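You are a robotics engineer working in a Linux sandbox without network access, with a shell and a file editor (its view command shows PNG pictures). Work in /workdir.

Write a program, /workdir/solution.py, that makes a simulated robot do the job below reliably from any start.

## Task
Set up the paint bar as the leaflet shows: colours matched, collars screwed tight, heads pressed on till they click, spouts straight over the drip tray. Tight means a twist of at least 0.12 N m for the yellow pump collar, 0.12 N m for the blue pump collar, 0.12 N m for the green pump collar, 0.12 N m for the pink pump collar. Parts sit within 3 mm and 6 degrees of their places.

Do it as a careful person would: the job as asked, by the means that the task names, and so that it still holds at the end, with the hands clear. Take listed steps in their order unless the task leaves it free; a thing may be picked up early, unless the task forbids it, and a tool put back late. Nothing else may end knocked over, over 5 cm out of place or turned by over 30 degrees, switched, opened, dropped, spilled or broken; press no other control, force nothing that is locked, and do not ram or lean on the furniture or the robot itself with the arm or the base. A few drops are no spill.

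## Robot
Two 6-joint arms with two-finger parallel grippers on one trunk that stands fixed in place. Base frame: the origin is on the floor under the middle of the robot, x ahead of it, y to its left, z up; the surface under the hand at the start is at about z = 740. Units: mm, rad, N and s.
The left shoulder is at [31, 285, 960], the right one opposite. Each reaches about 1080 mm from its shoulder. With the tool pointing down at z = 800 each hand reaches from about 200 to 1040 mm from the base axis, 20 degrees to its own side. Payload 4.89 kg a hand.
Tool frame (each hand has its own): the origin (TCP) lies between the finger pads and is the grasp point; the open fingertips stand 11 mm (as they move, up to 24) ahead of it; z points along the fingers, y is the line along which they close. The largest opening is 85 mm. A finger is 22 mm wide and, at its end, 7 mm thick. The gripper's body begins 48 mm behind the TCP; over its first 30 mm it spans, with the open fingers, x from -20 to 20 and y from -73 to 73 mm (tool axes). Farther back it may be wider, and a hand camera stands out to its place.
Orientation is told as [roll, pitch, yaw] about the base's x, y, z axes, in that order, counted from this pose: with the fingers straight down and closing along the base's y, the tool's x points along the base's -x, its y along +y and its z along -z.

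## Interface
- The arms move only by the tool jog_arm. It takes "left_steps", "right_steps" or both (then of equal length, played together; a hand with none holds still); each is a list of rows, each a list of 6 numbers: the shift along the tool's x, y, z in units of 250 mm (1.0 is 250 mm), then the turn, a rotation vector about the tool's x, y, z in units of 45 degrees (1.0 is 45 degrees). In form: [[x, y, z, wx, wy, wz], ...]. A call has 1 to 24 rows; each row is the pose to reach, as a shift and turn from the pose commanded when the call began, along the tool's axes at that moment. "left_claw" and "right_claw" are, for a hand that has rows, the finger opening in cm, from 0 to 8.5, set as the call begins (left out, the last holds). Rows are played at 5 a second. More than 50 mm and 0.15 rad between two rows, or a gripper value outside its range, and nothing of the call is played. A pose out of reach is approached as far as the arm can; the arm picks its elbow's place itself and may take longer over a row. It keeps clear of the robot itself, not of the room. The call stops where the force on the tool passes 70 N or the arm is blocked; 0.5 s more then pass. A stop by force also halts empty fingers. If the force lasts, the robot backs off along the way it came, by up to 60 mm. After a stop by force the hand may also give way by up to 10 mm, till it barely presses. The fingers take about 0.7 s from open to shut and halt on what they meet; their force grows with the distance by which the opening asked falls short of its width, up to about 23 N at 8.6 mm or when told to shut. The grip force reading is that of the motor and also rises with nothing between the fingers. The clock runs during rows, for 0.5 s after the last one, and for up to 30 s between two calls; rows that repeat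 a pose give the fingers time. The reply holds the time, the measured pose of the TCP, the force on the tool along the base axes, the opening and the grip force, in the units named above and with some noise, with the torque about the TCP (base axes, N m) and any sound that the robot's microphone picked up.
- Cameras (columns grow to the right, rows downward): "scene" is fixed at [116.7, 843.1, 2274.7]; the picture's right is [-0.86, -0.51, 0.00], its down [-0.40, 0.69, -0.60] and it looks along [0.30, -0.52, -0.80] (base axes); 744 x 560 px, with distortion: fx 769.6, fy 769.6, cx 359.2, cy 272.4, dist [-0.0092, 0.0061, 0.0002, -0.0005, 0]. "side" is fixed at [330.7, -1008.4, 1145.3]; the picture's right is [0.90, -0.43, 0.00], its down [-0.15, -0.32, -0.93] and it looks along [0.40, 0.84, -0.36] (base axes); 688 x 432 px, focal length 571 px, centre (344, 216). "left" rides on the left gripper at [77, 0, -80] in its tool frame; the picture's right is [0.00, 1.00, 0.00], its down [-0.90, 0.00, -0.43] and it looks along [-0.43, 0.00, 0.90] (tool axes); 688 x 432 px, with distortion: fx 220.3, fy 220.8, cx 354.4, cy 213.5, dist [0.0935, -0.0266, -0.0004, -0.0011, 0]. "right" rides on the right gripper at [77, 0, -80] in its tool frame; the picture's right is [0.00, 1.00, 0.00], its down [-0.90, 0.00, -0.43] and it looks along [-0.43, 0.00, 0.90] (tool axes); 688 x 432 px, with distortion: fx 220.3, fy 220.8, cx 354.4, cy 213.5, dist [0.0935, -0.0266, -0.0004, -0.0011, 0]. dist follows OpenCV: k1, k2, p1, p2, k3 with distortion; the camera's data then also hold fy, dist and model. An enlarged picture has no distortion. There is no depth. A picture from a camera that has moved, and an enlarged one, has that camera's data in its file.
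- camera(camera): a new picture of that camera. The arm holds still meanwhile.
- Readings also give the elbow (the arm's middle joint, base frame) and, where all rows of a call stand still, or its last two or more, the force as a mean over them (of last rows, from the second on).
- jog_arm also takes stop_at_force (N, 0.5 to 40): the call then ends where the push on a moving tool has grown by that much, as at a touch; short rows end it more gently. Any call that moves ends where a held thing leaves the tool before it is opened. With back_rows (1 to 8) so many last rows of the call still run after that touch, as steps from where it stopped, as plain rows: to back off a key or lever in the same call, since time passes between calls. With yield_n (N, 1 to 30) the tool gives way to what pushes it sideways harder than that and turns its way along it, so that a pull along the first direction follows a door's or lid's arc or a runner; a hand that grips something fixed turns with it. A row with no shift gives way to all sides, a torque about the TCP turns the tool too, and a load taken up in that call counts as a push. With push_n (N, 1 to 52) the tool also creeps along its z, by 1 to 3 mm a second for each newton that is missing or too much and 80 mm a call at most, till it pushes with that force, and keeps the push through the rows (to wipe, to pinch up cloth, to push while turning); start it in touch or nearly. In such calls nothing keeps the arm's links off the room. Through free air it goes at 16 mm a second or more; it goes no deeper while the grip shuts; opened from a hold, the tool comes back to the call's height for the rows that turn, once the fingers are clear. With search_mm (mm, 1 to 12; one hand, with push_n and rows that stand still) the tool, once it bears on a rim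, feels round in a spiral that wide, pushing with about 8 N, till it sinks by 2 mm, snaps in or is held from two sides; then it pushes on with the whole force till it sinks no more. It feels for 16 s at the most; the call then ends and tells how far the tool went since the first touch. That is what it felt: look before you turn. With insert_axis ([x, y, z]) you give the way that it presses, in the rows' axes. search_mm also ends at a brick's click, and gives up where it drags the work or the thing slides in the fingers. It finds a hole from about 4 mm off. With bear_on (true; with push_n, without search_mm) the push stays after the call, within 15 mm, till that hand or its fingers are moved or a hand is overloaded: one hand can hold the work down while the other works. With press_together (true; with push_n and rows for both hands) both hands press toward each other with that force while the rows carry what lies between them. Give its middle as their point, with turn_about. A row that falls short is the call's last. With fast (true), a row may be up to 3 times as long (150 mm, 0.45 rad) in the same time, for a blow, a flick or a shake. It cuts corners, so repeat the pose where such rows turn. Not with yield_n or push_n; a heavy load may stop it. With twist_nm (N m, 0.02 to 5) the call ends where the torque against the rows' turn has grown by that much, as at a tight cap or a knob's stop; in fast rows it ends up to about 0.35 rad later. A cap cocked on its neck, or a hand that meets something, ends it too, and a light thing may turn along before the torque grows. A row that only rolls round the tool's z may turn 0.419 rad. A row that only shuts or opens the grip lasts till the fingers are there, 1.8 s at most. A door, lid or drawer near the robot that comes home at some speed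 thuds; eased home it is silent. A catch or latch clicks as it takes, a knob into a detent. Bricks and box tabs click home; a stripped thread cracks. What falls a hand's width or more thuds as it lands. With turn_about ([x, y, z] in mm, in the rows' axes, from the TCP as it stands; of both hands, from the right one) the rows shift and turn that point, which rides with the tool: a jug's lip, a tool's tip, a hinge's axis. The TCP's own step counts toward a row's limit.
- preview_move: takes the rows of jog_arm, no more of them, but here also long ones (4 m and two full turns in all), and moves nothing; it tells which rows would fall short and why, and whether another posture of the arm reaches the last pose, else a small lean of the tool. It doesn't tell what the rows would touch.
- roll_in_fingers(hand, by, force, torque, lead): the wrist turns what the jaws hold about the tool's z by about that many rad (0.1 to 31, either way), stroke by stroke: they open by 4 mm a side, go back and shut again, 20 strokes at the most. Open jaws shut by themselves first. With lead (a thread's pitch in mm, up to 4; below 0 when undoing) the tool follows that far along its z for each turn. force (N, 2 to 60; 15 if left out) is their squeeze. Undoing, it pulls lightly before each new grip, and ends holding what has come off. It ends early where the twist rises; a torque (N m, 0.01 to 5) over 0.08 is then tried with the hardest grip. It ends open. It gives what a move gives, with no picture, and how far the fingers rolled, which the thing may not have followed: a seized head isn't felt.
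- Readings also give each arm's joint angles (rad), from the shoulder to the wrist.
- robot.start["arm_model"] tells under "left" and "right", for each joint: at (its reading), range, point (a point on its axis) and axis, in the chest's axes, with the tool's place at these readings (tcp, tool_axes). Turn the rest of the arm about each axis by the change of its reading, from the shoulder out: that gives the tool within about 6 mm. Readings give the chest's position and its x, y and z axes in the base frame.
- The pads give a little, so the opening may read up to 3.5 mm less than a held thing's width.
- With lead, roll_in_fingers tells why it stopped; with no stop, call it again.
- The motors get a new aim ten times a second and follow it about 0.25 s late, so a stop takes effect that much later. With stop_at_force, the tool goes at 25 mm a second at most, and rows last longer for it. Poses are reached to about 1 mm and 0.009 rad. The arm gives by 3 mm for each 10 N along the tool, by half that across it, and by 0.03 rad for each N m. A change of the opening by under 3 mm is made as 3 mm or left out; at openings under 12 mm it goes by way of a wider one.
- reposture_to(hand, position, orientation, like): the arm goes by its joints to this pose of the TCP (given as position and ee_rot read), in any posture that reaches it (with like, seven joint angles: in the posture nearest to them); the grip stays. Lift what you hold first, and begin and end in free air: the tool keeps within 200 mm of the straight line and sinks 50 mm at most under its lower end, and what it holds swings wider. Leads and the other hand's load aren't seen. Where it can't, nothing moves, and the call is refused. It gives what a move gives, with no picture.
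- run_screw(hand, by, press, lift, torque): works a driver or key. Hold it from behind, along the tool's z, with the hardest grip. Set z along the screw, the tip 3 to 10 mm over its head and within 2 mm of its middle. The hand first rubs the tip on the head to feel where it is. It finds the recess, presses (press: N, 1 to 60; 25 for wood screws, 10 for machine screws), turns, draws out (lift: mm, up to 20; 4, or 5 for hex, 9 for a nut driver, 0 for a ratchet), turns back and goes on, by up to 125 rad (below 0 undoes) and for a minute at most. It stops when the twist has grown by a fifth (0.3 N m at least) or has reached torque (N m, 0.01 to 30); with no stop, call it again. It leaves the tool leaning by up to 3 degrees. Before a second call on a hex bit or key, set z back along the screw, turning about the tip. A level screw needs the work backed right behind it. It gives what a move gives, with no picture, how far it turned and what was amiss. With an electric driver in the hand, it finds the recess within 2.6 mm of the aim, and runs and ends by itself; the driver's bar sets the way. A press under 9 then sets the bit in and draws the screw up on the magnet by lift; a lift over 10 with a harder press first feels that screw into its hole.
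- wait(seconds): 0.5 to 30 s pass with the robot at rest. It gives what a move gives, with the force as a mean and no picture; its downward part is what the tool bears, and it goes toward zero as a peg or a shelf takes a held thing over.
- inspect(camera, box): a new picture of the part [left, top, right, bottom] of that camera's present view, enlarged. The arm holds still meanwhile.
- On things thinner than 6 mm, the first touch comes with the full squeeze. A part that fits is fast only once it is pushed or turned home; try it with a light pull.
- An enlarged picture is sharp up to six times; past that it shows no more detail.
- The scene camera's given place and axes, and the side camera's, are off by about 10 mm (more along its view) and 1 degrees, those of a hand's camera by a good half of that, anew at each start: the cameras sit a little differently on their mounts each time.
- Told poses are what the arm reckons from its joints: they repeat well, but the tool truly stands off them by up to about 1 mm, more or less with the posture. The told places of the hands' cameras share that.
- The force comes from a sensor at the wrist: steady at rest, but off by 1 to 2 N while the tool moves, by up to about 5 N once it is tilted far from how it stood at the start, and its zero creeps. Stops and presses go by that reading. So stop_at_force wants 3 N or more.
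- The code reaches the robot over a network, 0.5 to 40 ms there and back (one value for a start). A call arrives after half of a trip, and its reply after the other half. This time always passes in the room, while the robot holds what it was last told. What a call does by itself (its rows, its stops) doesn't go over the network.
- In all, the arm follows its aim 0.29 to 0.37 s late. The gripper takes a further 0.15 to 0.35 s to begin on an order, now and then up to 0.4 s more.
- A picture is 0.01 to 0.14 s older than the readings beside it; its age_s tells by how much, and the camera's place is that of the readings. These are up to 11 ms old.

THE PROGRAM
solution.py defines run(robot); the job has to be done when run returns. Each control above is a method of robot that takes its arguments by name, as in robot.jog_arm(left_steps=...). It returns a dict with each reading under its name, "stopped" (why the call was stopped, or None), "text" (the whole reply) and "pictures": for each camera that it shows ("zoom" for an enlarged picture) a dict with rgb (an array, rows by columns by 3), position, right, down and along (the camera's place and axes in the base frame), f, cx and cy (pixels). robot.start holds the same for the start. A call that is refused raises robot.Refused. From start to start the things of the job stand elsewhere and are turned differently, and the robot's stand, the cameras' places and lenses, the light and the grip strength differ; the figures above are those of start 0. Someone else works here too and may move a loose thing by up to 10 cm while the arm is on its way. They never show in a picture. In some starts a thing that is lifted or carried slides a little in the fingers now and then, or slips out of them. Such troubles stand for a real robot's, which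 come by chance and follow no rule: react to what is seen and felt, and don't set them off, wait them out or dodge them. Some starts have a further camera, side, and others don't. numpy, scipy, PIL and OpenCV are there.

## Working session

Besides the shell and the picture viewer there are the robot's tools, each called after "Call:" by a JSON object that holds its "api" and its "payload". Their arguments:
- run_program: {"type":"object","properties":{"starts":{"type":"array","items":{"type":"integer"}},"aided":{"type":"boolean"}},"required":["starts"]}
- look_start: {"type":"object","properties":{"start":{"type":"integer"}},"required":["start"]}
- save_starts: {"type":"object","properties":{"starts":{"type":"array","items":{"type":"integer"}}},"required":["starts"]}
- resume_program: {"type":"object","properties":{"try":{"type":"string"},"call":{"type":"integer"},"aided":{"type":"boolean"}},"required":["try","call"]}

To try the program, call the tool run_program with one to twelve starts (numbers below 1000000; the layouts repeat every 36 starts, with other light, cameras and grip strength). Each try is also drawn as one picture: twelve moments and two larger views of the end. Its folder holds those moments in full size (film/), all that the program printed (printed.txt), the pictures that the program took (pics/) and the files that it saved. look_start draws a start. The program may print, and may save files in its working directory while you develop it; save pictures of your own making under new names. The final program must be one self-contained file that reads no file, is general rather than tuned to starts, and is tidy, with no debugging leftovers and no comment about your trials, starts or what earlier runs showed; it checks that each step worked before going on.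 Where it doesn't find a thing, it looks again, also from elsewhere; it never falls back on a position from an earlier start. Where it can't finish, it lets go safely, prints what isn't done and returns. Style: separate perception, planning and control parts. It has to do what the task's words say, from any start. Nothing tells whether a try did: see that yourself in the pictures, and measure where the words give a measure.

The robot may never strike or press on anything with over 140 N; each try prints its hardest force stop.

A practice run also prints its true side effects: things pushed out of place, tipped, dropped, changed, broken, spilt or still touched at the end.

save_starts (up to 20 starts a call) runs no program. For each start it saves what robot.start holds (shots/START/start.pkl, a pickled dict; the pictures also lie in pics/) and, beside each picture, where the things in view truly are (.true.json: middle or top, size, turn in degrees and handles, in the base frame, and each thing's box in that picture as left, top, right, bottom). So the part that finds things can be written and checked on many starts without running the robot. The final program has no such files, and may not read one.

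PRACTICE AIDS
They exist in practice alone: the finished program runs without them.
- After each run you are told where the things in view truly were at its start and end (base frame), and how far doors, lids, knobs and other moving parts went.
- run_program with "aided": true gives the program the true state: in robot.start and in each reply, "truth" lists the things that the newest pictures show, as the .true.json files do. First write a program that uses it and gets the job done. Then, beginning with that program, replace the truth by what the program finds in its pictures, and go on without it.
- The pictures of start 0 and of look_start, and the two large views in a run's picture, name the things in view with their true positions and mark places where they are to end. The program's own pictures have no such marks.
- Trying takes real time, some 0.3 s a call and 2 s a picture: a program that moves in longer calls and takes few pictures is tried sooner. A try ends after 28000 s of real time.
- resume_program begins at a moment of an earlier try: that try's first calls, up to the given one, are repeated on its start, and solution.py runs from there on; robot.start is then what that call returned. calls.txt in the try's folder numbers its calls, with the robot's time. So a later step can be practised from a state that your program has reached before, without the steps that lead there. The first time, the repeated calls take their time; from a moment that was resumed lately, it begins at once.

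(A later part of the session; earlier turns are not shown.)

```bash
cd /workdir && cat src/30_planning.py
```

```text
# ======================================================================================
# Planning: reach, clearance, grasps and paths
# ======================================================================================

class Arm:
    """Kinematics of one arm in its elbow-up posture, with the sizes of the robot's own model."""

    ROLL_LIMIT = 2.9
    LINK_RADIUS = 66.0
    MOTOR_RADIUS = 81.0
    TRUNK_RADIUS = 250.0
    OVERLAP = 270.0

    def __init__(self, name, start):
        model = start["arm_model"][name]
        chest = np.array(start["chest position"], float)
        points, tcp = np.array(model["point"]) + chest, np.array(model["tcp"]) + chest
        across = np.array(model["axis"][1])
        in_plane = points - np.outer(points @ across, across)
        self.name, self.side, self.base = name, 1 if name == "left" else -1, points[0]
        self.upper, self.fore = norm(in_plane[3] - in_plane[1]), norm(in_plane[4] - in_plane[3])
        self.wrist = norm(np.cross(tcp - points[5], model["axis"][6]))
        self.length = abs((tcp - points[5]) @ model["axis"][6])
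        self.offset = (points[5] - self.base) @ across

    def axes(self, position, pointing):
        """Wrist centre, the normal of the arm's plane, and the tool's -x and y at zero roll."""
        centre = position - self.length * pointing
        out = centre[..., :2] - self.base[:2]
        azimuth = np.arctan2(out[..., 1], out[..., 0]) - np.arcsin(
            np.clip(self.offset / np.maximum(norm(out, axis=-1), 1), -1, 1))
        across = np.stack([-np.sin(azimuth), np.cos(azimuth), 0 * azimuth], -1)
        forward = unit(np.cross(pointing, across))
        return centre, across, forward, np.cross(forward, pointing)

    def roll(self, tools):
        _, _, forward, sideways = self.axes(tools[..., :3, 3], tools[..., :3, 2])
        x = -tools[..., :3, 0]
        return np.arctan2((x * sideways).sum(-1), (x * forward).sum(-1))

    def tool(self, position, pointing, roll):
        """The tool pose with this TCP, z axis and last joint angle."""
        _, _, forward, sideways = self.axes(position, pointing)
        x = -np.cos(roll)[..., None] * forward - np.sin(roll)[..., None] * sideways
        tools = frame(position)
        tools[..., :3, :3] = np.stack([x, np.cross(pointing, x), pointing], -1)
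        return tools

    def spare(self, tools):
        """Reach left over at these tool poses; below zero they cannot be reached."""
        pointing = tools[..., :3, 2]
        centre, across, forward, _ = self.axes(tools[..., :3, 3], pointing)
        span = centre - self.wrist * forward - self.offset * across - self.base
        spare = np.min([self.upper + self.fore - 6 - norm(span, axis=-1),
                        (span * np.cross(across, UP)).sum(-1) - 200,
                        norm(centre[..., :2], axis=-1) - self.TRUNK_RADIUS,
                        norm(centre[..., :2] - self.base[:2] * (1, -1), axis=-1) - self.TRUNK_RADIUS], 0)
        toward_forearm = self.side * (pointing * across).sum(-1)
        fits = (np.abs(self.roll(tools)) < self.ROLL_LIMIT) & (toward_forearm > -0.9) & (toward_forearm < 0.82)
        fits &= np.minimum(self.side * centre[..., 1], self.side * tools[..., 1, 3]) > -self.OVERLAP
        return np.where(fits, spare, -100.0)

    def links(self, tools):
        """Centres of balls that cover the wrist and the forearm."""
        pointing = tools[..., :3, 2]
        centre, across, forward, _ = self.axes(tools[..., :3, 3], pointing)
        first = centre - self.wrist * forward
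        motor = first - self.offset * across
        span = motor - self.base
        distance = norm(span, axis=-1, keepdims=True)
        ahead = (self.upper ** 2 - self.fore ** 2 + distance ** 2) / (2 * distance)
        elbow = self.base + span / distance * ahead + unit(np.cross(span, across)) * np.sqrt(
            np.maximum(self.upper ** 2 - ahead ** 2, 0))
        balls = [centre + 55 * pointing, centre, (centre + first) / 2, first, (first + motor) / 2]
        return np.stack(balls + [motor + (elbow - motor) * t for t in np.linspace(0, 0.8, 6)], -2)

    def headroom(self, tools):
        """How high the wrist's motors are over the table."""
        return self.links(tools)[..., 2].min(-1) - self.MOTOR_RADIUS - TABLE

    def between(self, first, last, step=45.0, turn_step=0.135):
        """Tool poses from first (left out) to last: a straight line, with an even wrist roll."""
        rolls = self.roll(np.array([first, last]))
        count = int(max(norm(last[:3, 3] - first[:3, 3]) / step, abs(rolls[1] - rolls[0]) / turn_step))
        while True:
            t = np.r_[0, np.arange(count + 1) + 0.5, count + 1][:, None] / (count + 1)
            tools = self.tool(first[:3, 3] * (1 - t) + last[:3, 3] * t,
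                              unit(first[:3, 2] * (1 - t) + last[:3, 2] * t),
                              rolls[0] * (1 - t[:, 0]) + rolls[1] * t[:, 0])
            steps = Rotation.from_matrix((inv(tools[:-1]) @ tools[1:])[:, :3, :3]).magnitude()
            if steps.max() < turn_step or count > 200:
                return tools[1:]
            count += 1 + count // 8

    def within_reach(self, tool, spare=15.0):
        """This tool pose, drawn toward the shoulder as far as needed."""
        inward = unit(np.r_[self.base[:2] - tool[:2, 3], 0])
        options = frame(np.arange(0, 400, 10)[:, None] * inward) @ tool
        return options[np.argmax(self.spare(options) > spare)]


def tool_at(position, yaw=0.0, tilt=0.0):
    """Tool pose with the fingers down, leaned forward by tilt and then turned by yaw (degrees)."""
    return frame(position) @ turn("z", yaw) @ turn("y", -tilt) @ DOWNWARD


def clearance(arm, tools, gap, bodies, load=None, cap=10.0):
    """At each tool pose, the room between arm and bodies, and between arm and table.

    A load is a set of points in the tool frame; it counts as part of the arm."""
    skin = gripper(round(gap)).skin
    points = carry(tools, skin if load is None else np.r_[skin, load])
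    balls, radius = arm.links(tools), arm.LINK_RADIUS
    return (np.minimum(distances(points, bodies, cap), distances(balls, bodies, cap + radius) - radius),
            np.minimum(points[..., 2].min(-1) - TABLE, arm.headroom(tools)))


def crowding(arm, tools, gap, bodies):
    """Cost of taking the gripper through these poses; infinite where it would not get through."""
    if arm.spare(tools).min() < 0:
        return np.inf
    room, height = (values.min() for values in clearance(arm, tools, gap, bodies))
    return np.inf if min(room, height) < 0.8 else max(8 - room, 0) ** 2 / 8 + max(2.5 - height, 0)


def plan_route(arm, start, goal, gap, bodies, load=None):
    """Rows of tool poses from start to goal that pass well over the things on the table."""
    ends = np.array([start, goal])
    rooms, heights = clearance(arm, ends, gap, bodies, load, 22)
    slack = min(arm.spare(ends).min() - 1, 0)
    if min(arm.spare(goal), rooms[1], heights[1]) < -4:
        raise Trouble(f"the {arm.name} hand cannot stand where it is wanted")

    def leeway(values):
        return np.minimum(values, 0.65 * np.minimum(values, 60)) - 1

    def passable(stops):
        legs = list(zip(stops[:-1], stops[1:]))
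        tools = np.concatenate([arm.between(first, last, 22, 0.135) for first, last in legs])
        if arm.spare(tools).min() < slack:
            return False
        away = norm(tools[:, None, :3, 3] - ends[:, :3, 3], axis=-1)
        aside = norm(tools[:, None, :2, 3] - ends[:, :2, 3], axis=-1)
        room, height = clearance(arm, tools, gap, bodies, load, 22)
        return ((room >= np.minimum((leeway(rooms) + 0.12 * away).min(1), 20)).all()
                and (height >= np.minimum((leeway(heights) + 0.5 * aside).min(1), 110)).all())

    def options():
        yield []
        lowest = ends[:, 2, 3] - heights
        for height in (125, 165, 210, 280):
            raised = [arm.within_reach(shift(z=max(low + height - end[2, 3], 0)) @ end, 3)
                      for end, low in zip(ends, lowest)]
            yield raised[1:]
            yield raised[:1]
            yield raised
        chance = np.random.default_rng(0)
        for _ in range(150):
            stops = []
            for end in ends:
                position = end[:3, 3] + chance.uniform((-200, -120, 20), (40, 120, 280))
                pointing = unit(end[:3, 2] - UP * chance.uniform(0, 2))
                stops.append(arm.within_reach(arm.tool(position, pointing, arm.roll(end)), 3))
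            yield stops

    for stops in options():
        stops = [start] + [stop for stop in stops if norm(stop - ends, axis=(1, 2)).min() > 5] + [goal]
        if passable(stops):
            return np.concatenate([arm.between(first, last) for first, last in zip(stops[:-1], stops[1:])])
    raise Trouble(f"no free way for the {arm.name} hand")


# The tool's pose in the thing's frame, the width between the pads, the opening on the way in,
# how much worse than the best grasp it is, and whether the thing can be fitted with it.
Grasp = namedtuple("Grasp", "tool width opening cost fitting")


def pinches(point, yaws, leans, back, width, cost=0.0, fitting=True, axes=EYE, margins=(20, 9)):
    """Grasps round a point, with the TCP this far short of it, from many directions."""
    return [Grasp(frame(point) @ turn("z", yaw) @ axes @ turn("y", -lean) @ DOWNWARD @ shift(z=-back),
                  width, width + margin, cost + 2.0 * rank, fitting)
            for yaw, lean, (rank, margin) in product(yaws, leans, enumerate(margins))]


def both_ways(*angles):
    return sorted({sign * angle for angle in angles for sign in (1, -1)})


def end_to_end(rolls, height, depth, cost, offsets=(0,)):
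    """Grasps of a head between its back and its nozzle, which lies this deep between the pads."""
    return [Grasp(shift(23, 0, height) @ turn("x", roll) @ turn("z", yaw) @ DOWNWARD
                  @ shift(offset, 0, depth - tip_ahead(71)), 71, 82, cost, False)
            for roll, yaw, offset in product(rolls, (90, 270), offsets)]


@lru_cache(maxsize=None)
def grasps_of(kind):
    round_about, sideways = range(0, 360, 15), (turn("x", 90), turn("x", -90))
    if kind == "bottle":
        faces, leans = (0, 90, 180, 270), both_ways(0, 12, 24, 36, 48, 60)
        return (pinches((0, 0, 66), faces, leans, 8, 46)
                + pinches((0, 0, 52), faces, both_ways(48, 60, 90, 120), 10, 46, 2)
                + pinches((0, 0, 68), faces, leans, 24, 46, 4, False)
                + pinches((0, 0, 97.5), round_about, both_ways(44, 52), 18, 24, 8, False, margins=(18,)))
    if kind == "pump":
        leans = both_ways(0, 15, 25, 35, 45, 55, 65, 75, 90, 105, 120, 135)
        return (pinches((0, 0, 0), round_about, leans, 14, 33, margins=(17, 8))
                + pinches((0, 0, 22), round_about, leans, 17, 9, 3, False, margins=(14,))
                + [grasp for z in (-36, -66) for grasp in
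                   pinches((0, 0, z), round_about, leans[:7] + leans[-7:], 18, 5.6, 3 - z / 40, False, margins=(14,))]
                + [grasp for axes in sideways for grasp in
                   pinches((0, 0, 0), round_about, (0,), 32.5, 20, 4, False, axes, (12,))])
    if kind == "head":
        return ([grasp for lean, skew in product(both_ways(0, 15, 30, 45, 60), (0, -22, 22)) for grasp in
                 pinches((0, 0, 10 + abs(lean) / 7), (skew, 180 + skew), (lean,), 16.5, 24, abs(skew) / 15,
                         margins=(18, 9))]
                + [grasp for lean in both_ways(120, 135, 155, 180) for grasp in
                   pinches((0, 0, abs(lean) / 7 - 15), (0, 180), (lean,), 16.5, 24, 1, False, margins=(18, 9))]
                + [grasp for roll, yaw in product(range(0, 360, 15), (0, 180)) for grasp in
                   pinches((36, 0, 14.4), (0,), both_ways(0, 30, 45), 18, 7, 6, False,
                           turn("x", roll) @ turn("z", yaw), (12,))]
                + [grasp for axes, yaw in product(sideways, (0, 180)) for grasp in
                   pinches((26, 0, 14.6), (0,), both_ways(0, 9), 20.5, 7, 6, False, axes @ turn("z", yaw), (12,))]
                + [grasp for roll, yaw, x in product(range(0, 360, 30), (0, 180), (26, 42)) for grasp in
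                   pinches((x, 0, 14.4), (0,), both_ways(0, 15), 22.3, 7, 10, False,
                           turn("x", roll) @ turn("z", yaw), (8,))]
                + [grasp for axes, (back, cost) in product(sideways, ((17, 3), (29, 12))) for grasp in
                   pinches((0, 0, 10.25), range(0, 360, 10), (0,), back, 20.5, cost, False, axes, (14,))]
                + [grasp for lean in both_ways(135, 150, 165, 180) for grasp in
                   pinches((0, 0, abs(lean) / 7 - 22), both_ways(60, 90, 120), (lean,), 18, 24, 8, False,
                           margins=(10,))]
                + end_to_end(both_ways(0, 12, 22, 32), 12, 5.5, 5)
                + end_to_end(both_ways(12, 22, 32, 42), 14, 3.5, 12, (-6, 0, 6))
                + end_to_end(both_ways(125, 135, 145), 8, 3.5, 2))
    if kind == "holder":
        return [grasp for y, lean in product((0, -30, 30), both_ways(0, 15, 30)) for grasp in
                pinches((0, y, 76), (90, 270), (lean,), 6, 48, abs(y) / 20 + abs(lean) / 10)]
    return [grasp for x, y, lean in product((-21.5, 21.5), (0, -25, 25), both_ways(0, 15, 30)) for grasp in
            pinches((x, y, 20 + abs(lean) / 7), (90, 270), (lean,), 13, 2.5, abs(y) / 12, margins=(22, 13))]


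SPOUT_PINCHES = pinches((38, 0, 14.3), (0, 180), both_ways(0, 15, 30, 45), 18, 7, margins=(36, 20))
STANDOFF, STEEPEST, HIGHEST_DROP = 60.0, 62.0, 7.0
BACKING = shift(z=-np.array([0, 12, 25, 40, STANDOFF]))

# Who carries, with which grasp, along which shifts away from the pick-up, and to which pose.
Transfer = namedtuple("Transfer", "arm grasp exit goal cost")
# Poses that a thing may end at, the straight way down to them, and the bodies that it may touch.
Target = namedtuple("Target", "poses rise partners fitting")


def plan_pick(arm, body, grasp, others):
    """Cost of this grasp, and the shifts that take the thing out into the open."""
    tool = body.pose @ grasp.tool
    cost = crowding(arm, tool @ BACKING, grasp.opening, others)
    if cost < np.inf:
        cost = max(cost, crowding(arm, tool[None], grasp.width, others))
    if cost == np.inf or distances(carry(tool @ BACKING, gripper(round(grasp.opening)).skin), [body], 2).min() < 0.8:
        return np.inf, None
    skin = carry(body.pose, body.shape.skin)
    touch = min(distances(skin[None], others, 2)[0] - 1, 0)
    back, axis = -tool[:3, 2], body.pose[:3, 2]
    inward = unit(np.r_[arm.base[:2] - tool[:2, 3], 0])
    level = [way for way in (back * (1, 1, 0), axis * (1, 1, 0), -axis * (1, 1, 0)) if norm(way) > 0.3]
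    ways = [UP * 45, UP * 100, unit(UP + inward) * 60, back * 70, unit(back + UP) * 70, axis * 100]
    ways += [unit(way) * length + UP * 8 for length in (70, 130) for way in level]
    for rank, way in enumerate(ways):
        steps = UP * 4 + np.linspace(0, 1, 2 + int(norm(way) // 12))[:, None] * way
        above = steps[-1] + UP * np.arange(0, 100, 15)[:, None]
        if way[2] > 0 and distances(skin + steps[:, None], others, 2).min() > touch \
                and distances(skin + above[:, None], others, 6).min() > 5:
            crowded = crowding(arm, frame(steps) @ tool, grasp.width, others)
            if crowded < np.inf:
                return max(cost, crowded) + 0.3 * rank, frame(steps)
    return np.inf, None


def release_gap(grasp):
    return min(grasp.opening, grasp.width + (12 if grasp.width > 15 else 8))


def plan_transfer(body, target, arms, scenery, active=None, grasps=None):
    """The best way to carry body to the target with one grasp, or None."""
    others = [other for other in scenery if other.name != body.name]
    grasps = [grasp for grasp in grasps or grasps_of(body.kind) if (grasp.fitting or not target.fitting)
              and body.pose[2, :3] @ grasp.tool[:3, 2] < -0.45]
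    if not grasps or not len(target.poses):
        return None
    holds = np.array([grasp.tool for grasp in grasps])
    picks, places = body.pose @ holds, target.poses[None] @ holds[:, None]
    leans = [angle_between(tools[..., :3, 2], -UP) for tools in (picks, places)]
    base = (np.array([grasp.cost for grasp in grasps]) + (leans[0] / 40) ** 2)[:, None]
    if target.fitting:
        base = base + np.where(leans[1] > STEEPEST, np.inf, leans[1] / 12) + 0.7 * (1 + places[..., 0, 0])
    else:
        tilts = angle_between(target.poses[:, :3, 2], UP)
        base = base + np.where(leans[1] > 80, np.inf, (leans[1] / 40) ** 2) + (tilts - tilts.min()) / 10
    for tried in body.tried_grasps:
        base = base + 5 * (norm((picks - tried) * (40, 40, 40, 1), axis=(1, 2)) < 25)[:, None]
    queue = []
    for arm in arms:
        spare = np.minimum(np.minimum(arm.spare(picks), arm.spare(picks @ BACKING[-1]))[:, None],
                           np.minimum(arm.spare(places), arm.spare(shift(z=target.rise) @ places)))
        rolls = arm.roll(picks)[:, None], arm.roll(places)
        costs = base + np.where(spare < (5 if target.fitting else 0), np.inf, np.maximum(25 - spare, 0) / 6)
        costs += 0.15 * np.abs(rolls[0] - rolls[1]) + 3 * np.maximum(np.maximum(*map(np.abs, rolls)) - 2.6, 0)
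        costs += 1.5 * (arm is not active)
        queue += [(row.min(), i, arm, row) for i, row in enumerate(costs) if row.min() < np.inf]
    best = Transfer(None, None, None, None, np.inf)
    for least, i, arm, row in sorted(queue, key=lambda entry: entry[0]):
        if least >= best.cost:
            break
        gap = release_gap(grasps[i])
        drops = np.maximum(TABLE + 1.5 - carry(places[i], gripper(round(gap)).skin)[..., 2].min(1), 0)
        row = np.where(drops > HIGHEST_DROP, np.inf, row + drops / 2)
        pick_cost, way_out = plan_pick(arm, body, grasps[i], others) if row.min() < best.cost else (np.inf, None)
        for k in np.argsort(row)[:12]:
            if pick_cost + row[k] >= best.cost:
                break
            place = shift(z=drops[k]) @ places[i, k]
            leaving = np.r_[shift(z=np.linspace(0, target.rise, 4)) @ place, place @ BACKING[1:]]
            cost = pick_cost + row[k] + 0.5 * crowding(arm, leaving, gap, others)
            if cost < best.cost:
                best = Transfer(arm, grasps[i], way_out, target.poses[k], cost)
    return best if best.arm else None


def in_the_way(body, target, scenery):
    """The bodies that lie where this one has to go."""
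    skin = carry(shift(z=np.linspace(0, target.rise, 4)) @ target.poses[0], body.shape.skin)
    return [other for other in scenery if other.name != body.name and other not in target.partners
            and distances(skin, [other], 2).min() < 1]


def beside(body, others):
    """Those of the others that lie so near to body that the fingers may not fit between."""
    skin = carry(body.pose, body.shape.skin)[None]
    return [other for other in others if other is not body and distances(skin, [other], 30)[0] < 25]


def grounded(kind, poses):
    """These poses, raised or lowered till the thing's lowest point is at zero."""
    return shift(z=-carry(poses, SHAPES[kind].skin)[..., 2].min(-1)) @ poses


# How a thing is laid down, in stages from the way it should lie to the way that is farthest from it.
# A stage has groups of poses; let go in any pose of a group, the thing comes to rest in the first.
RESTS = {
    "tray": [[EYE[None]]],
    "pump": [[grounded("pump", turn("y", 90) @ SYMMETRIES["pump"])]],
    "bottle": [[EYE[None]], [np.array(FALLEN["bottle"])]],
    "head": [[grounded("head", turn("x", [0, 25, -25, 30, -30, 35, -35]))],
             [np.r_[[stance], grounded("head", turn("x", side * np.array([90, 100])))]
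              for stance, side in zip(FALLEN["head"], (1, -1))],
             [FALLEN["head"][2][None]]],
}


def free_spots(body, scenery):
    """Places on the table with room for body and hand, best first: near the stand, far from the edge."""
    stand = next(other for other in scenery if other.kind == "stand")
    spots = block(np.arange(400, stand.pose[0, 3] + 30, 20), np.arange(-460, 461, 20), (TABLE + 10,))
    room = distances(spots[:, None], scenery, 200) - (150 if body.kind == "tray" else 60)
    worth = np.minimum(room, 50) - 0.12 * np.abs(spots[:, 1] - stand.pose[1, 3])
    worth -= 0.05 * np.abs(spots[:, 0] - 620) + 0.25 * np.maximum(520 - spots[:, 0], 0)
    chosen = []
    for spot in spots[np.argsort(-worth)][room[np.argsort(-worth)] > 0] - UP * 10:
        if all(norm(spot - other) > 110 for other in chosen):
            chosen.append(spot)
    return chosen[:4]


def rests_at(body, spot, stage):
    """The groups of this stage, at twelve headings each, with the body's middle on the spot."""
    return np.concatenate([frame(spot) @ turn("z", np.arange(0, 360, 30))[:, None]
                           @ frame(-carry(rests[0], body.shape.box).mean(0) * (1, 1, 0)) @ rests
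                           for rests in stage])


def plan_laying(arm, body, grasp, held, scenery):
    """A pose on the table at which the hand can put down what it holds.

    Where the hand has no room to bring it to a rest, the body is let go at a slant or just above."""
    others, gap = [other for other in scenery if other.name != body.name], release_gap(grasp)
    for spot in free_spots(body, scenery):
        rests = np.concatenate([rests_at(body, spot, stage).reshape(-1, 4, 4) for stage in RESTS[body.kind]])
        pointing = (rests @ inv(held))[:, :3, 2]
        leans = angle_between(pointing, -UP)
        slants = np.maximum(leans - np.array([[70], [60], [44], [20]]), 0)
        easing = frame(spot, unit(np.cross(pointing, -UP)) * np.radians(slants)[..., None]) @ frame(-spot)
        tools = shift(z=TABLE) @ grounded(body.kind, (easing @ rests).reshape(-1, 4, 4)) @ inv(held)
        drops = np.maximum(1.5 - clearance(arm, tools, gap, [])[1], 0)
        tools = shift(z=drops) @ tools
        costs = (leans + 2 * angle_between(rests[:, :3, 2], UP) + 5 * slants).ravel()
        order = np.argsort(costs + 8 * drops + 3 * np.abs(arm.roll(tools)))
        for tool in tools[order][arm.spare(tools[order]) > 0][:150]:
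            if crowding(arm, np.r_[shift(z=[0, 50]) @ tool, tool @ BACKING], gap, others) < 3:
                return tool @ held
    raise Trouble(f"there is no place to put the {body.name} down")


def plan_via(body, stops, target, arms, scenery, active):
    """A transfer to one of these rests, from which body can go on to the target if one is given."""
    others = [other for other in scenery if other.name != body.name]
    rated = []
    for rests in stops:
        if distances(carry(rests[:1], body.shape.skin), others, 30)[0] > 20:
            onward = target and plan_transfer(body.at(rests[0]), target, arms, scenery)
            rated += [(onward.cost if onward else 0.0, rests)] * bool(onward or not target)
    for margin in (4, np.inf) if rated else ():
        poses = np.concatenate([rests for cost, rests in rated if cost < min(entry[0] for entry in rated) + margin])
        if plan := plan_transfer(body, Target(poses, 40, (), False), arms, scenery, active):
            return plan
    return None


def plan_relay(body, target, arms, scenery, active=None):
    """A transfer to a free spot from which body can go on to the target, if one is given.

    A fallen body that cannot be righted at once is laid so that it can be next."""
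    spots = free_spots(body, scenery)
    fallen = round(angle_between(body.pose[:3, 2], UP) / 90)
    for stage in RESTS[body.kind][:fallen + 1] if spots else ():
        stops = [rests_at(body, spot, stage) for spot in spots]
        for rests in stops:
            if plan := plan_via(body, rests, target, arms, scenery, active):
                return plan
        target = Target(np.reshape(stops[:2], (-1, 4, 4)), 40, (), False)
    return None


def plan_slide(holder, goal, arms, scenery):
    """A transfer that slides the holder over the table to the goal, or None."""
    others = [other for other in scenery if other.name != holder.name]
    way = twist_of(inv(holder.pose) @ goal)
    shares = np.linspace(0, 1, 3 + int(max(norm(way[:3]) / 10, norm(way[3:]) / 0.08)))[:, None]
    poses = holder.pose @ frame(way[:3] * shares, way[3:] * shares)
    room = distances(carry(poses, holder.shape.skin), others, 8)
    if room.min() < min(room[0], room[-1] + 20) - 1:
        return None
    best = Transfer(None, None, None, None, np.inf)
    for arm, grasp in product(arms, grasps_of(holder.kind)):
        tools = np.r_[poses[0] @ grasp.tool @ BACKING[::-1], poses @ grasp.tool, goal @ grasp.tool @ BACKING]
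        if grasp.cost < best.cost and np.abs(np.diff(arm.roll(tools))).max() < 1:
            cost = grasp.cost + crowding(arm, tools, grasp.opening, others)
            if cost < best.cost:
                best = Transfer(arm, grasp, shift(z=3) @ poses @ inv(holder.pose), goal, cost)
    return best if best.arm else None


def plan_freeing(part, holder, arms, scenery):
    """A slide of the holder after which a part that lies on it or by it can be taken, or None."""
    others = [other for other in scenery if other.name not in (part.name, holder.name)]
    gap = distances(carry(part.pose, part.shape.skin)[None], [holder], 150)[0]
    riding = gap < 3 and distances(part.pose[None, :3, 3] * (1, 1, 0) + UP * (TABLE + 4), [holder], 1)[0] < 0
    moves = product((0, -70, -140), both_ways(0, 70), both_ways(0, 45, 90)) if gap < 150 else ()
    for x, y, angle in sorted(moves, key=lambda move: norm(move * np.array([1, 1, 1.3])))[1:]:
        goal = shift(x, y) @ holder.pose @ turn("z", angle)
        after = part.at(goal @ inv(holder.pose) @ part.pose) if riding else part
        slide = plan_slide(holder, goal, arms, others + [part] * (not riding))
        relay = slide and plan_relay(after, None, arms, others + [holder.at(goal)])
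        if relay and relay.cost < 12:
            return slide
    return None


# Tool poses for one clockwise stroke round an upright axis, and how far apart they are.
Stroke = namedtuple("Stroke", "arm grip start span")


def plan_stroke(pump, arms, scenery, active=None):
    """The hand, grip and wrist sweep with which to turn an upright pump's collar."""
    others = [other for other in scenery if other.name != pump.name]
    angles, best = np.arange(0, 720, 5), (np.inf, None)
    for arm, lean in product(arms, both_ways(0, 10, 20, 30)):
        grip = turn("y", -lean) @ DOWNWARD @ shift(z=-16 - abs(lean) / 6)
        tools = frame(pump.pose[:3, 3]) @ turn("z", angles) @ grip
        spare = np.min([arm.spare(shift(z=z) @ tools) for z in (-8, 10)], 0)
        fine = (spare > 6) & (arm.spare(shift(z=25) @ tools @ shift(z=-20)) > -5 * abs(lean))
        if fine.any():
            fine[fine] = clearance(arm, shift(z=-7) @ tools[fine], 44, [o for o in others if o.colour != pump.colour])[0] > 3
        edges = np.flatnonzero(np.diff(np.r_[0, fine, 0])).reshape(-1, 2)
        for first, last in edges:
            span = min(angles[last - 1] - angles[first], 190 if lean else 340)
            cost = abs(lean) / 5 + 900 / max(span, 1) + 1.5 * (arm is not active) + max(20 - spare[first:last].min(), 0) / 10
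            if span >= 40 and cost < best[0]:
                best = (cost, Stroke(arm, grip, angles[last - 1], span))
    return best[1]


def plan_press(head, arms, scenery, active=None):
    """An arm, and a tool pose at which its shut fingertips touch the middle of the head's top."""
    others = [other for other in scenery if other.colour != head.colour]
    options = []
    for arm, yaw, lean in product(arms, range(0, 360, 30), (0, 15, 30, 45)):
        tip = shift(-11 * np.sign(lean), 0, -tip_ahead(0))
        tool = tool_at(carry(head.pose, UP * HEAD_HEIGHT)[0], yaw, lean) @ tip
        cost = crowding(arm, shift(z=np.array([-10, 0, 25])) @ tool, 0, others)
        options.append((cost + lean / 10 + abs(arm.roll(tool)) / 3 + 1.5 * (arm is not active), arm, tool))
    cost, arm, tool = min(options, key=lambda entry: entry[0])
    if cost == np.inf:
        raise Trouble(f"no hand can press on the {head.name}")
    return arm, tool


def overhead(arm, body):
    """Tool poses from which the hand's camera sees both ends of a long body alike, best first."""
    yaw = np.degrees(np.arctan2(body.pose[1, 0], body.pose[0, 0]))
    tools = [arm.within_reach(tool_at((*body.pose[:2, 3], TABLE + 200), yaw + half) @ shift(-25))
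             for half in (0, 180)]
    return sorted(tools, key=lambda tool: abs(arm.roll(tool)))


def parking(arm):
    """Where a hand waits while the other works; it sees its half of the table from there."""
    return tool_at((470, arm.side * 490, TABLE + 350), 0, 10)


def survey_poses(arm, stand):
    """Tool poses that show the stand from several sides, and this arm's half of the table."""
    x, y, s = stand.pose[0, 3], stand.pose[1, 3], arm.side
    return [arm.within_reach(tool_at((ahead, aside, TABLE + height), yaw, tilt))
            for ahead, aside, height, yaw, tilt in (
                (x - 60, s * 430, 250, 0, 16), (x + 130, s * 470, 260, -s * 120, -8),
                (x + 10, y + s * 60, 280, -s * 90, 0), (x - 110, y + s * 40, 300, 0, 0),
                (x + 70, y + s * 230, 270, s * 70, 0))]


def poses_round(arm, point):
    """Tool poses from which the hand's camera looks at a point from different sides."""
    return [arm.within_reach(tool_at(point, yaw, tilt) @ shift(-30, 0, -240))
            for yaw, tilt in ((0, 15), (-arm.side * 80, 15), (arm.side * 80, 15), (0, 40), (-arm.side * 140, 10))]
```

```bash
cd /workdir && cat src/40_control.py && sed -n 1,330p src/50_job.py
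```

```text
# ======================================================================================
# Control: one hand's moves, grip, senses and camera
# ======================================================================================

ROW_UNITS = np.repeat([250.0, np.pi / 4], 3)
ROWS_PER_CALL = 20


class Hand:
    """Plays tool poses as rows, and keeps the pose last commanded and the last readings."""

    def __init__(self, robot, name):
        self.robot, self.name, self.reply = robot, name, robot.start
        self.arm = Arm(name, robot.start)
        self.camera = Camera(robot.start["pictures"][name])
        self.aim = self.tool
        self.clicked = False

    def reading(self, key):
        return np.array(self.reply[f"{self.name}_{key}"], float)

    @property
    def tool(self):
        turned = Rotation.from_euler("xyz", self.reading("ee_rot"))
        return frame(self.reading("position"), turned.as_rotvec()) @ DOWNWARD

    @property
    def gap(self):
        return float(np.clip(self.reading("finger_gap"), 0, 85))

    @property
    def downward(self):
        """The way down, in the tool's axes."""
        return (-self.aim[2, :3]).tolist()

    def send(self, rows, gap=None, **guards):
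        """One call of rows in mm and rad; tells whether it ran to its end.

        Rows count from the commanded pose, which is never told: it is tracked here, and drawn
        toward the measured pose, which scatters round it."""
        if gap is not None:
            guards[f"{self.name}_claw"] = float(np.clip(gap, 0, 85)) / 10
        try:
            self.reply = self.robot.jog_arm(**{f"{self.name}_steps": (rows / ROW_UNITS).tolist()}, **guards)
        except self.robot.Refused as refusal:
            raise Trouble(f"a move was refused: {refusal}") from refusal
        self.clicked |= any(line.startswith("heard") and ("snap" in line or "click" in line)
                            for line in self.reply["text"].splitlines())
        self.aim = self.aim @ frame(rows[-1, :3], rows[-1, 3:])
        astray = twist_of(inv(self.aim) @ self.tool)
        lost = self.reply["stopped"] or "push_n" in guards or norm(astray[:3]) > 3 or norm(astray[3:]) > 0.03
        self.aim = self.tool if lost else self.aim @ frame(astray[:3] / 2, astray[3:] / 3)
        return not self.reply["stopped"]

    def play(self, tools, gap=None, **guards):
        """Goes through the tool poses; tells whether nothing stopped the hand."""
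        if self.arm.headroom(tools).min() < min(self.arm.headroom(self.aim), 0) - 6:
            raise Trouble(f"the {self.name} wrist would come down on the table")
        for first in range(0, len(tools), ROWS_PER_CALL):
            batch = tools[first:first + ROWS_PER_CALL]
            if not self.send(np.array([twist_of(inv(self.aim) @ tool) for tool in batch]), gap, **guards):
                return False
            if not guards and 5 < norm(self.tool[:3, 3] - batch[-1][:3, 3]) < 25:
                self.send(twist_of(inv(self.aim) @ batch[-1]) * np.array([[0.5], [1]]))
            if not guards and norm(self.tool[:3, 3] - batch[-1][:3, 3]) > 12:
                raise Trouble(f"the {self.name} hand fell short")
        return True

    def go(self, tool, step=25.0, **guards):
        """A short straight move."""
        way = twist_of(inv(self.aim) @ tool)
        count = int(max(norm(way[:3]) / step, norm(way[3:]) / 0.1)) + 1
        shares = np.arange(1, count + 1)[:, None] / count
        return self.play(self.aim @ frame(way[:3] * shares, way[3:] * shares), **guards)

    def lower(self, distance, force, step=4.0):
        """Goes straight down; tells whether something stopped the hand with this force."""
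        return not self.go(shift(z=-distance) @ self.aim, step, stop_at_force=force)

    def feel_in(self, force, radius):
        """Feels round for the way down while bearing on a rim."""
        self.send(np.zeros((3, 6)), push_n=force, search_mm=radius, insert_axis=self.downward)

    def sweep(self, centre, degrees, step, lead=0.0, **guards):
        """Turns about the vertical through centre, rising by lead for each anticlockwise turn."""
        angles = np.linspace(0, degrees, min(int(abs(degrees) / step) + 2, 25))[1:]
        tools = frame(centre) @ shift(z=lead * angles / 360) @ turn("z", angles) @ frame(-centre) @ self.aim
        return self.send(np.c_[(inv(self.aim) @ tools)[:, :3, 3], np.outer(np.radians(angles), self.aim[2, :3])],
                         **guards)

    def twist_about(self, centre):
        """The torque on the tool about the vertical through centre, in N m."""
        lever = (self.tool[:3, 3] - centre) / 1000
        return self.reading("ft_torque")[2] + np.cross(lever, self.reading("ft_force"))[2]

    def grip(self, gap):
        self.send(np.zeros((1, 6)), gap)
        for _ in range(2):
            if gap > 0 and abs(self.gap - gap) > 3.5:
                self.send(np.zeros((2, 6)))

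    def holds(self, grasp):
        return max(grasp.width - 4.5, 1.5) < self.gap < grasp.width + 3

    def look(self, points=None):
        """A new view: the whole picture, or the part with these points enlarged."""
        if points is None:
            picture = self.robot.camera(camera=self.name)["pictures"][self.name]
        else:
            box = self.camera.box_round(self.tool, points)
            picture = self.robot.inspect(camera=self.name, box=box)["pictures"]["zoom"]
        return View(self.camera, picture, self.tool, self.gap)

    def first_view(self):
        return View(self.camera, self.robot.start["pictures"][self.name], self.tool, self.gap)


# ======================================================================================
# The job
# ======================================================================================

# Heights above its place at which a part first meets what takes it, at which the hand may let it
# go, and at which the hand looks at both; and the force with which it is pushed home.
Fitting = namedtuple("Fitting", "meeting entered overview push")
FITTINGS = {"bottle": Fitting(36 - POCKET_FLOOR, 4.0, 70, 9),
            "pump": Fitting(179 - COLLAR_SEAT, 26.0, 104, 9),
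            "tray": Fitting(16 - RECESS_FLOOR, 1.9, 38, 9),
            "head": Fitting(STEM_TOP - HEAD_SEAT, 3.0, 36, 13.5)}
TIGHT, TIGHTENING = 0.15, 0.2
HARD_PUSH = 24.0
PATIENCE = 7.0

# What the working hand holds: the body, the grasp, and the body's pose in the tool frame.
Load = namedtuple("Load", "body grasp held")


class Moved(Trouble):
    """Things are not where the plan had them; the hand is empty and clear."""


class Lost(Trouble):
    """A thing is nowhere to be seen."""


class Job:
    def __init__(self, robot):
        self.hands = [Hand(robot, name) for name in ("left", "right")]
        self.arms = [hand.arm for hand in self.hands]
        self.scene = Scene()
        self.hand = None
        self.load = None
        self.missing = set()
        self.fastened = set()
        self.straightened = set()
        self.effort = dict.fromkeys(self.scene.parts + [self.scene.holder], 0.0)
        self.holder_home = None

    # ---- getting about -----------------------------------------------------------------

    @property
    def active(self):
        return self.hand and self.hand.arm

    def use(self, arm):
        """Makes this arm the working one, with the other parked."""
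        if self.active not in (None, arm):
            self.park()
        self.hand = self.hands[self.arms.index(arm)]
        return self.hand

    def park(self):
        if self.hand:
            self.travel(parking(self.hand.arm), 85)
        self.hand = None

    def travel(self, tool, gap=None):
        """Takes the working hand, with what it holds, over the things to a tool pose."""
        hand, body = self.hand, self.load and self.load.body
        cargo = body and carry(self.load.held, body.shape.skin)
        if body and body.kind == "bottle":
            cargo = np.r_[cargo, cargo - 25 * tool[2, :3]]
        route = plan_route(hand.arm, hand.aim, tool, max(gap or 0, hand.gap), self.scene.others(body), cargo)
        if not hand.play(route, gap):
            raise Trouble(f"the {hand.name} hand was stopped on its way: {hand.reply['stopped']}")
        if body:
            body.pose = hand.tool @ self.load.held

    def back_off(self, distance=STANDOFF):
        """Draws the open hand away from what it stands at."""
        hand, shares = self.hand, np.linspace(0.1, 1, 5)[:, None]
        back = -hand.aim[:3, 2]
        inward = unit(np.r_[hand.arm.base[:2] - hand.aim[:2, 3], 0])
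        ways = [frame(shares * distance * way) @ hand.aim
                for way in (back, unit(back + UP), UP, unit(back + 0.3 * inward))]
        rooms = [clearance(hand.arm, way, hand.gap, self.scene.known, cap=4)[0].min()
                 + min(hand.arm.spare(way).min(), 0) for way in ways]
        hand.go(hand.arm.within_reach(ways[int(np.argmax(np.round(rooms)))][-1], -2))

    # ---- finding things ----------------------------------------------------------------

    def views_from(self, arm, tools, points=None):
        """Yields a view from each of these tool poses that the hand can get to."""
        self.use(arm)
        for tool in tools:
            if arm.spare(tool) > 0 and np.min(clearance(arm, tool[None], 85, self.scene.known, cap=30)) > 20:
                self.travel(tool, 85)
                yield self.hand.look(points)

    def find_stand(self, views, least):
        """Adds views of the stand and learns both cameras' mountings on it; tells if the views agree."""
        scene = self.scene
        self.park()
        for hand in self.hands:
            hand.play(hand.arm.between(hand.aim, parking(hand.arm)))
            views.append(hand.look())
        more = self.views_from(self.arms[0], [tool_at((x, 0, TABLE + 360), 0, 12) for x in (500, 620, 400)])
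        while not (poses := search(scene.stand, views, [], *STAND_AREA, STANCES["stand"][0])):
            views.append(next(more, None))
            if views[-1] is None:
                return False
        scene.stand.pose, scene.room.pose = poses[0], frame(poses[0][:3, 3])
        for hand in reversed(self.hands):
            views += self.views_from(hand.arm, survey_poses(hand.arm, scene.stand))
            if calibrate(hand.camera, scene.stand, views) < least:
                return False
        return True

    def survey(self):
        """Finds the stand, and then everything else."""
        scene, views = self.scene, [hand.first_view() for hand in self.hands]
        if not self.find_stand(views, CALIBRATED):
            views = []
            if not self.find_stand(views, SURE["stand"]):
                raise Lost("the stand is not to be made out")
        scene.read_labels(views)
        for body in [scene.leaflet, scene.holder] + scene.parts:
            if not scene.locate(body, views) and body in scene.parts:
                self.missing.add(body)

    def look_for(self, body):
        """Looks for a body: first round where it was, then all over the table."""
        scene, views = self.scene, []
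        last = scene.holder.pose if body.pose is None else body.pose
        rounds = [(arm, survey_poses(arm, scene.stand) + [parking(arm)]) for arm in self.arms]
        if last is not None:
            arm = max(self.arms, key=lambda arm: arm.side * last[1, 3] + 150 * (arm is self.active))
            rounds = [(arm, poses_round(arm, last[:3, 3]))] + rounds[::arm.side]
        for arm, tools in rounds:
            for view in self.views_from(arm, tools):
                views.append(view)
                scene.follow_moves(view, body)
                if len(views) > 1 and scene.locate(body, views):
                    self.missing.discard(body)
                    if body in scene.parts:
                        scene.note_seating(body)
                    return
        raise Lost(f"the {body.name} is not to be seen")

    def look_over(self, tray):
        """A view that shows the whole tray from above."""
        views = self.views_from(self.active, overhead(self.active, tray), carry(tray.pose, 1.25 * TRAY.box))
        return next(views, None) or self.hand.look()

    def find_again(self, body, view):
        """Checks in this view that things lie where the plan has them."""
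        scene, planned = self.scene, body.pose
        if not scene.follow(body, view):
            self.missing.add(body)
            raise Moved(f"the {body.name} is gone")
        if scene.follow_moves(view, body) or mismatch(body, planned, body.pose) > 7:
            raise Moved(f"something has moved at the {body.name}")

    def check_stand(self, view):
        """Notes where the stand now is, with all that is seated in it."""
        if not (self.scene.confirm(self.scene.stand, view) or self.scene.follow(self.scene.stand, self.hand.look())):
            self.missing.add(self.scene.stand)
            raise Trouble("the stand is not where it was")

    # ---- picking up and putting down ---------------------------------------------------

    def approach(self, body, grasp):
        """Brings the open hand before a body, and makes sure that it lies as planned."""
        scene = self.scene
        if body is scene.tray:
            self.find_again(body, self.look_over(body))
        self.travel(body.pose @ grasp.tool @ BACKING[-1], grasp.opening)
        view = self.hand.look()
        if body in scene.seated:
            self.check_stand(view)
        elif body is not scene.tray:
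            self.find_again(body, view)
            if body.kind == "head" and scene.note_turned_over(body, self.hand.look(carry(body.pose, 1.3 * HEAD.box))):
                raise Moved(f"the {body.name} lies the other way up")
        elif not scene.keeps_its_line(body, view) or scene.follow_moves(view, body):
            raise Moved("something has moved at the tray")

    def take(self, body, plan):
        """Shuts the fingers on a body."""
        grasp, hand = plan.grasp, self.use(plan.arm)
        body.tried_grasps.append(body.pose @ grasp.tool)
        self.approach(body, grasp)
        tool = body.pose @ grasp.tool
        if np.min(clearance(hand.arm, tool @ BACKING, grasp.opening, self.scene.others(body))) < -2.5:
            raise Moved(f"there is less room at the {body.name} than it seemed")
        hand.go(tool @ shift(z=-40))
        if not hand.go(tool, 5, stop_at_force=6) and norm(hand.tool[:3, 3] - tool[:3, 3]) > 3:
            raise Trouble(f"the fingers met something at the {body.name}")
        hand.grip(0)
        hand.clicked = False
        if not hand.holds(grasp):
            raise Trouble(f"the fingers missed the {body.name}")
        along_pads = twist_of(inv(hand.tool) @ tool) * (1, 0, 1, 0, 1, 0)
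        self.load = Load(body, grasp, frame(along_pads[:3], along_pads[3:]) @ inv(grasp.tool))

    def pick(self, body, plan):
        self.take(body, plan)
        self.fastened.discard(body)
        self.straightened.discard(body)
        if not self.hand.play(plan.exit @ self.hand.aim):
            raise Trouble(f"the {body.name} did not come along")
        body.pose = self.hand.tool @ self.load.held
        self.check_grip()

    def let_go(self):
        (body, grasp, held), self.load = self.load, None
        self.scene.put(body, self.hand.tool @ held)
        self.hand.grip(release_gap(grasp))
        self.back_off()

    def check_grip(self):
        if not self.hand.holds(self.load.grasp):
            raise Trouble(f"the {self.load.body.name} has slipped out")

    def check_load(self, points):
        """Looks at the held body and these points, and notes how it sits in the fingers; gives the view.

        What is pinched at a thin part is mostly hidden by the fingers, and is taken to sit as it did."""
        body, grasp, held = self.load
        self.check_grip()
        view = self.hand.look(np.r_[carry(self.hand.tool @ held, body.shape.box), points])
        if grasp.width > 15:
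            self.load = self.load._replace(held=self.scene.in_hand(body, view, held))
        body.pose = view.tool @ self.load.held
        return view

    def lay_down(self, pose):
        """Puts the held body down at this pose."""
        hand = self.hand
        self.travel(hand.arm.within_reach(shift(z=50) @ pose @ inv(self.load.held), 0))
        self.check_load(carry(pose, self.load.body.shape.box))
        tool = shift(z=20) @ pose @ inv(self.load.held)
        if crowding(hand.arm, tool[None], hand.gap, self.scene.others(self.load.body)) < np.inf:
            hand.go(tool)
        self.set_down()

    def relay(self, body, plan, brushed=()):
        """Carries a body to a spot where it is easier to take; the fingers may shift the brushed ones."""
        self.missing.update(brushed)
        self.pick(body, plan)
        self.lay_down(plan.goal)
        if body.kind == "head":
            self.missing.add(body)

    def slide_holder(self, plan):
        self.pick(self.scene.holder, plan)
        self.set_down()
        self.scene.follow(self.scene.holder, self.hand.look())

    def free(self, part, plan):
        """Slides the holder aside for a part that cannot be taken as it lies."""
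        if self.holder_home is None:
            self.holder_home = self.scene.holder.pose
        self.slide_holder(plan)
        self.missing.add(part)

    def return_holder(self):
        """Slides the holder back, if it was taken from its place."""
        scene, holder = self.scene, self.scene.holder
        while self.holder_home is not None and self.effort[holder] < PATIENCE:
            if holder in self.missing:
                self.attempt(holder, partial(self.look_for, holder))
            elif mismatch(holder, holder.pose, self.holder_home) < 12:
                self.holder_home = None
            elif plan := plan_slide(holder, self.holder_home, self.arms, scene.known):
                self.attempt(holder, partial(self.slide_holder, plan))
            else:
                return

    # ---- clearing up after trouble -----------------------------------------------------

    def put_aside(self):
        """Lifts the held body clear and lays it on a free spot."""
        hand, (body, grasp, held) = self.hand, self.load
        rise = self.scene.nearest_place(body)[2, 3] + FITTINGS[body.kind].overview - (hand.tool @ held)[2, 3]
        if norm((hand.tool @ held - self.scene.nearest_place(body))[:2, 3]) < 30 and rise > 0:
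            hand.go(hand.arm.within_reach(shift(z=rise) @ hand.aim, -2))
        self.lay_down(plan_laying(hand.arm, body, grasp, held, self.scene.known))

    def set_down(self):
        """Lowers the held body onto whatever is under it, and lets go."""
        hand = self.hand
        drop = carry(hand.aim @ self.load.held, self.load.body.shape.skin)[:, 2].min() - TABLE
        height = clearance(hand.arm, hand.aim[None], release_gap(self.load.grasp), [])[1][0]
        hand.lower(max(min(drop + 12, height - 0.5), 1), 3.5)
        self.let_go()

    def withdraw(self):
        """Opens the empty hand and draws it back; what has slipped out is taken to lie below."""
        gap = max(self.hand.gap + 12, 25)
        if self.load:
            (body, grasp, held), self.load = self.load, None
            gap = max(gap, release_gap(grasp))
            pose = self.hand.tool @ held
            body.pose = shift(z=TABLE - carry(pose, body.shape.box)[:, 2].min()) @ pose
        self.hand.grip(gap)
        self.back_off()

    def recover(self, body):
        """After trouble: empties the hand safely and draws it back; the body has to be found anew."""
        self.missing.add(body)
        for step in (self.put_aside, self.set_down, self.withdraw) if self.hand else ():
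            holding = self.load and self.hand.holds(self.load.grasp)
            try:
                if holding and (self.load.body is self.scene.holder or self.is_in(body)):
                    return self.let_go()
                if holding or step == self.withdraw:
                    return step()
            except Trouble as trouble:
                print(trouble)

    # ---- putting parts in their places -------------------------------------------------

    def target(self, part):
        scene, height = self.scene, THREAD_START - COLLAR_SEAT if part.kind == "pump" else 0
        rise = FITTINGS[part.kind].overview - height
        return Target(shift(z=height) @ scene.places(part), rise, (scene.stand, scene.base_of(part)), True)

    def height_of(self, part):
        """How far the held part is above its place."""
        return (self.hand.tool @ self.load.held)[2, 3] - self.scene.nearest_place(part)[2, 3]

    def is_in(self, part):
        """Whether the held part has gone so far into what takes it that it is to stay."""
        offset = (self.hand.tool @ self.load.held - self.scene.nearest_place(part))[:3, 3]
        return norm(offset[:2]) < 12 and (offset[2] <= FITTINGS[part.kind].entered
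```

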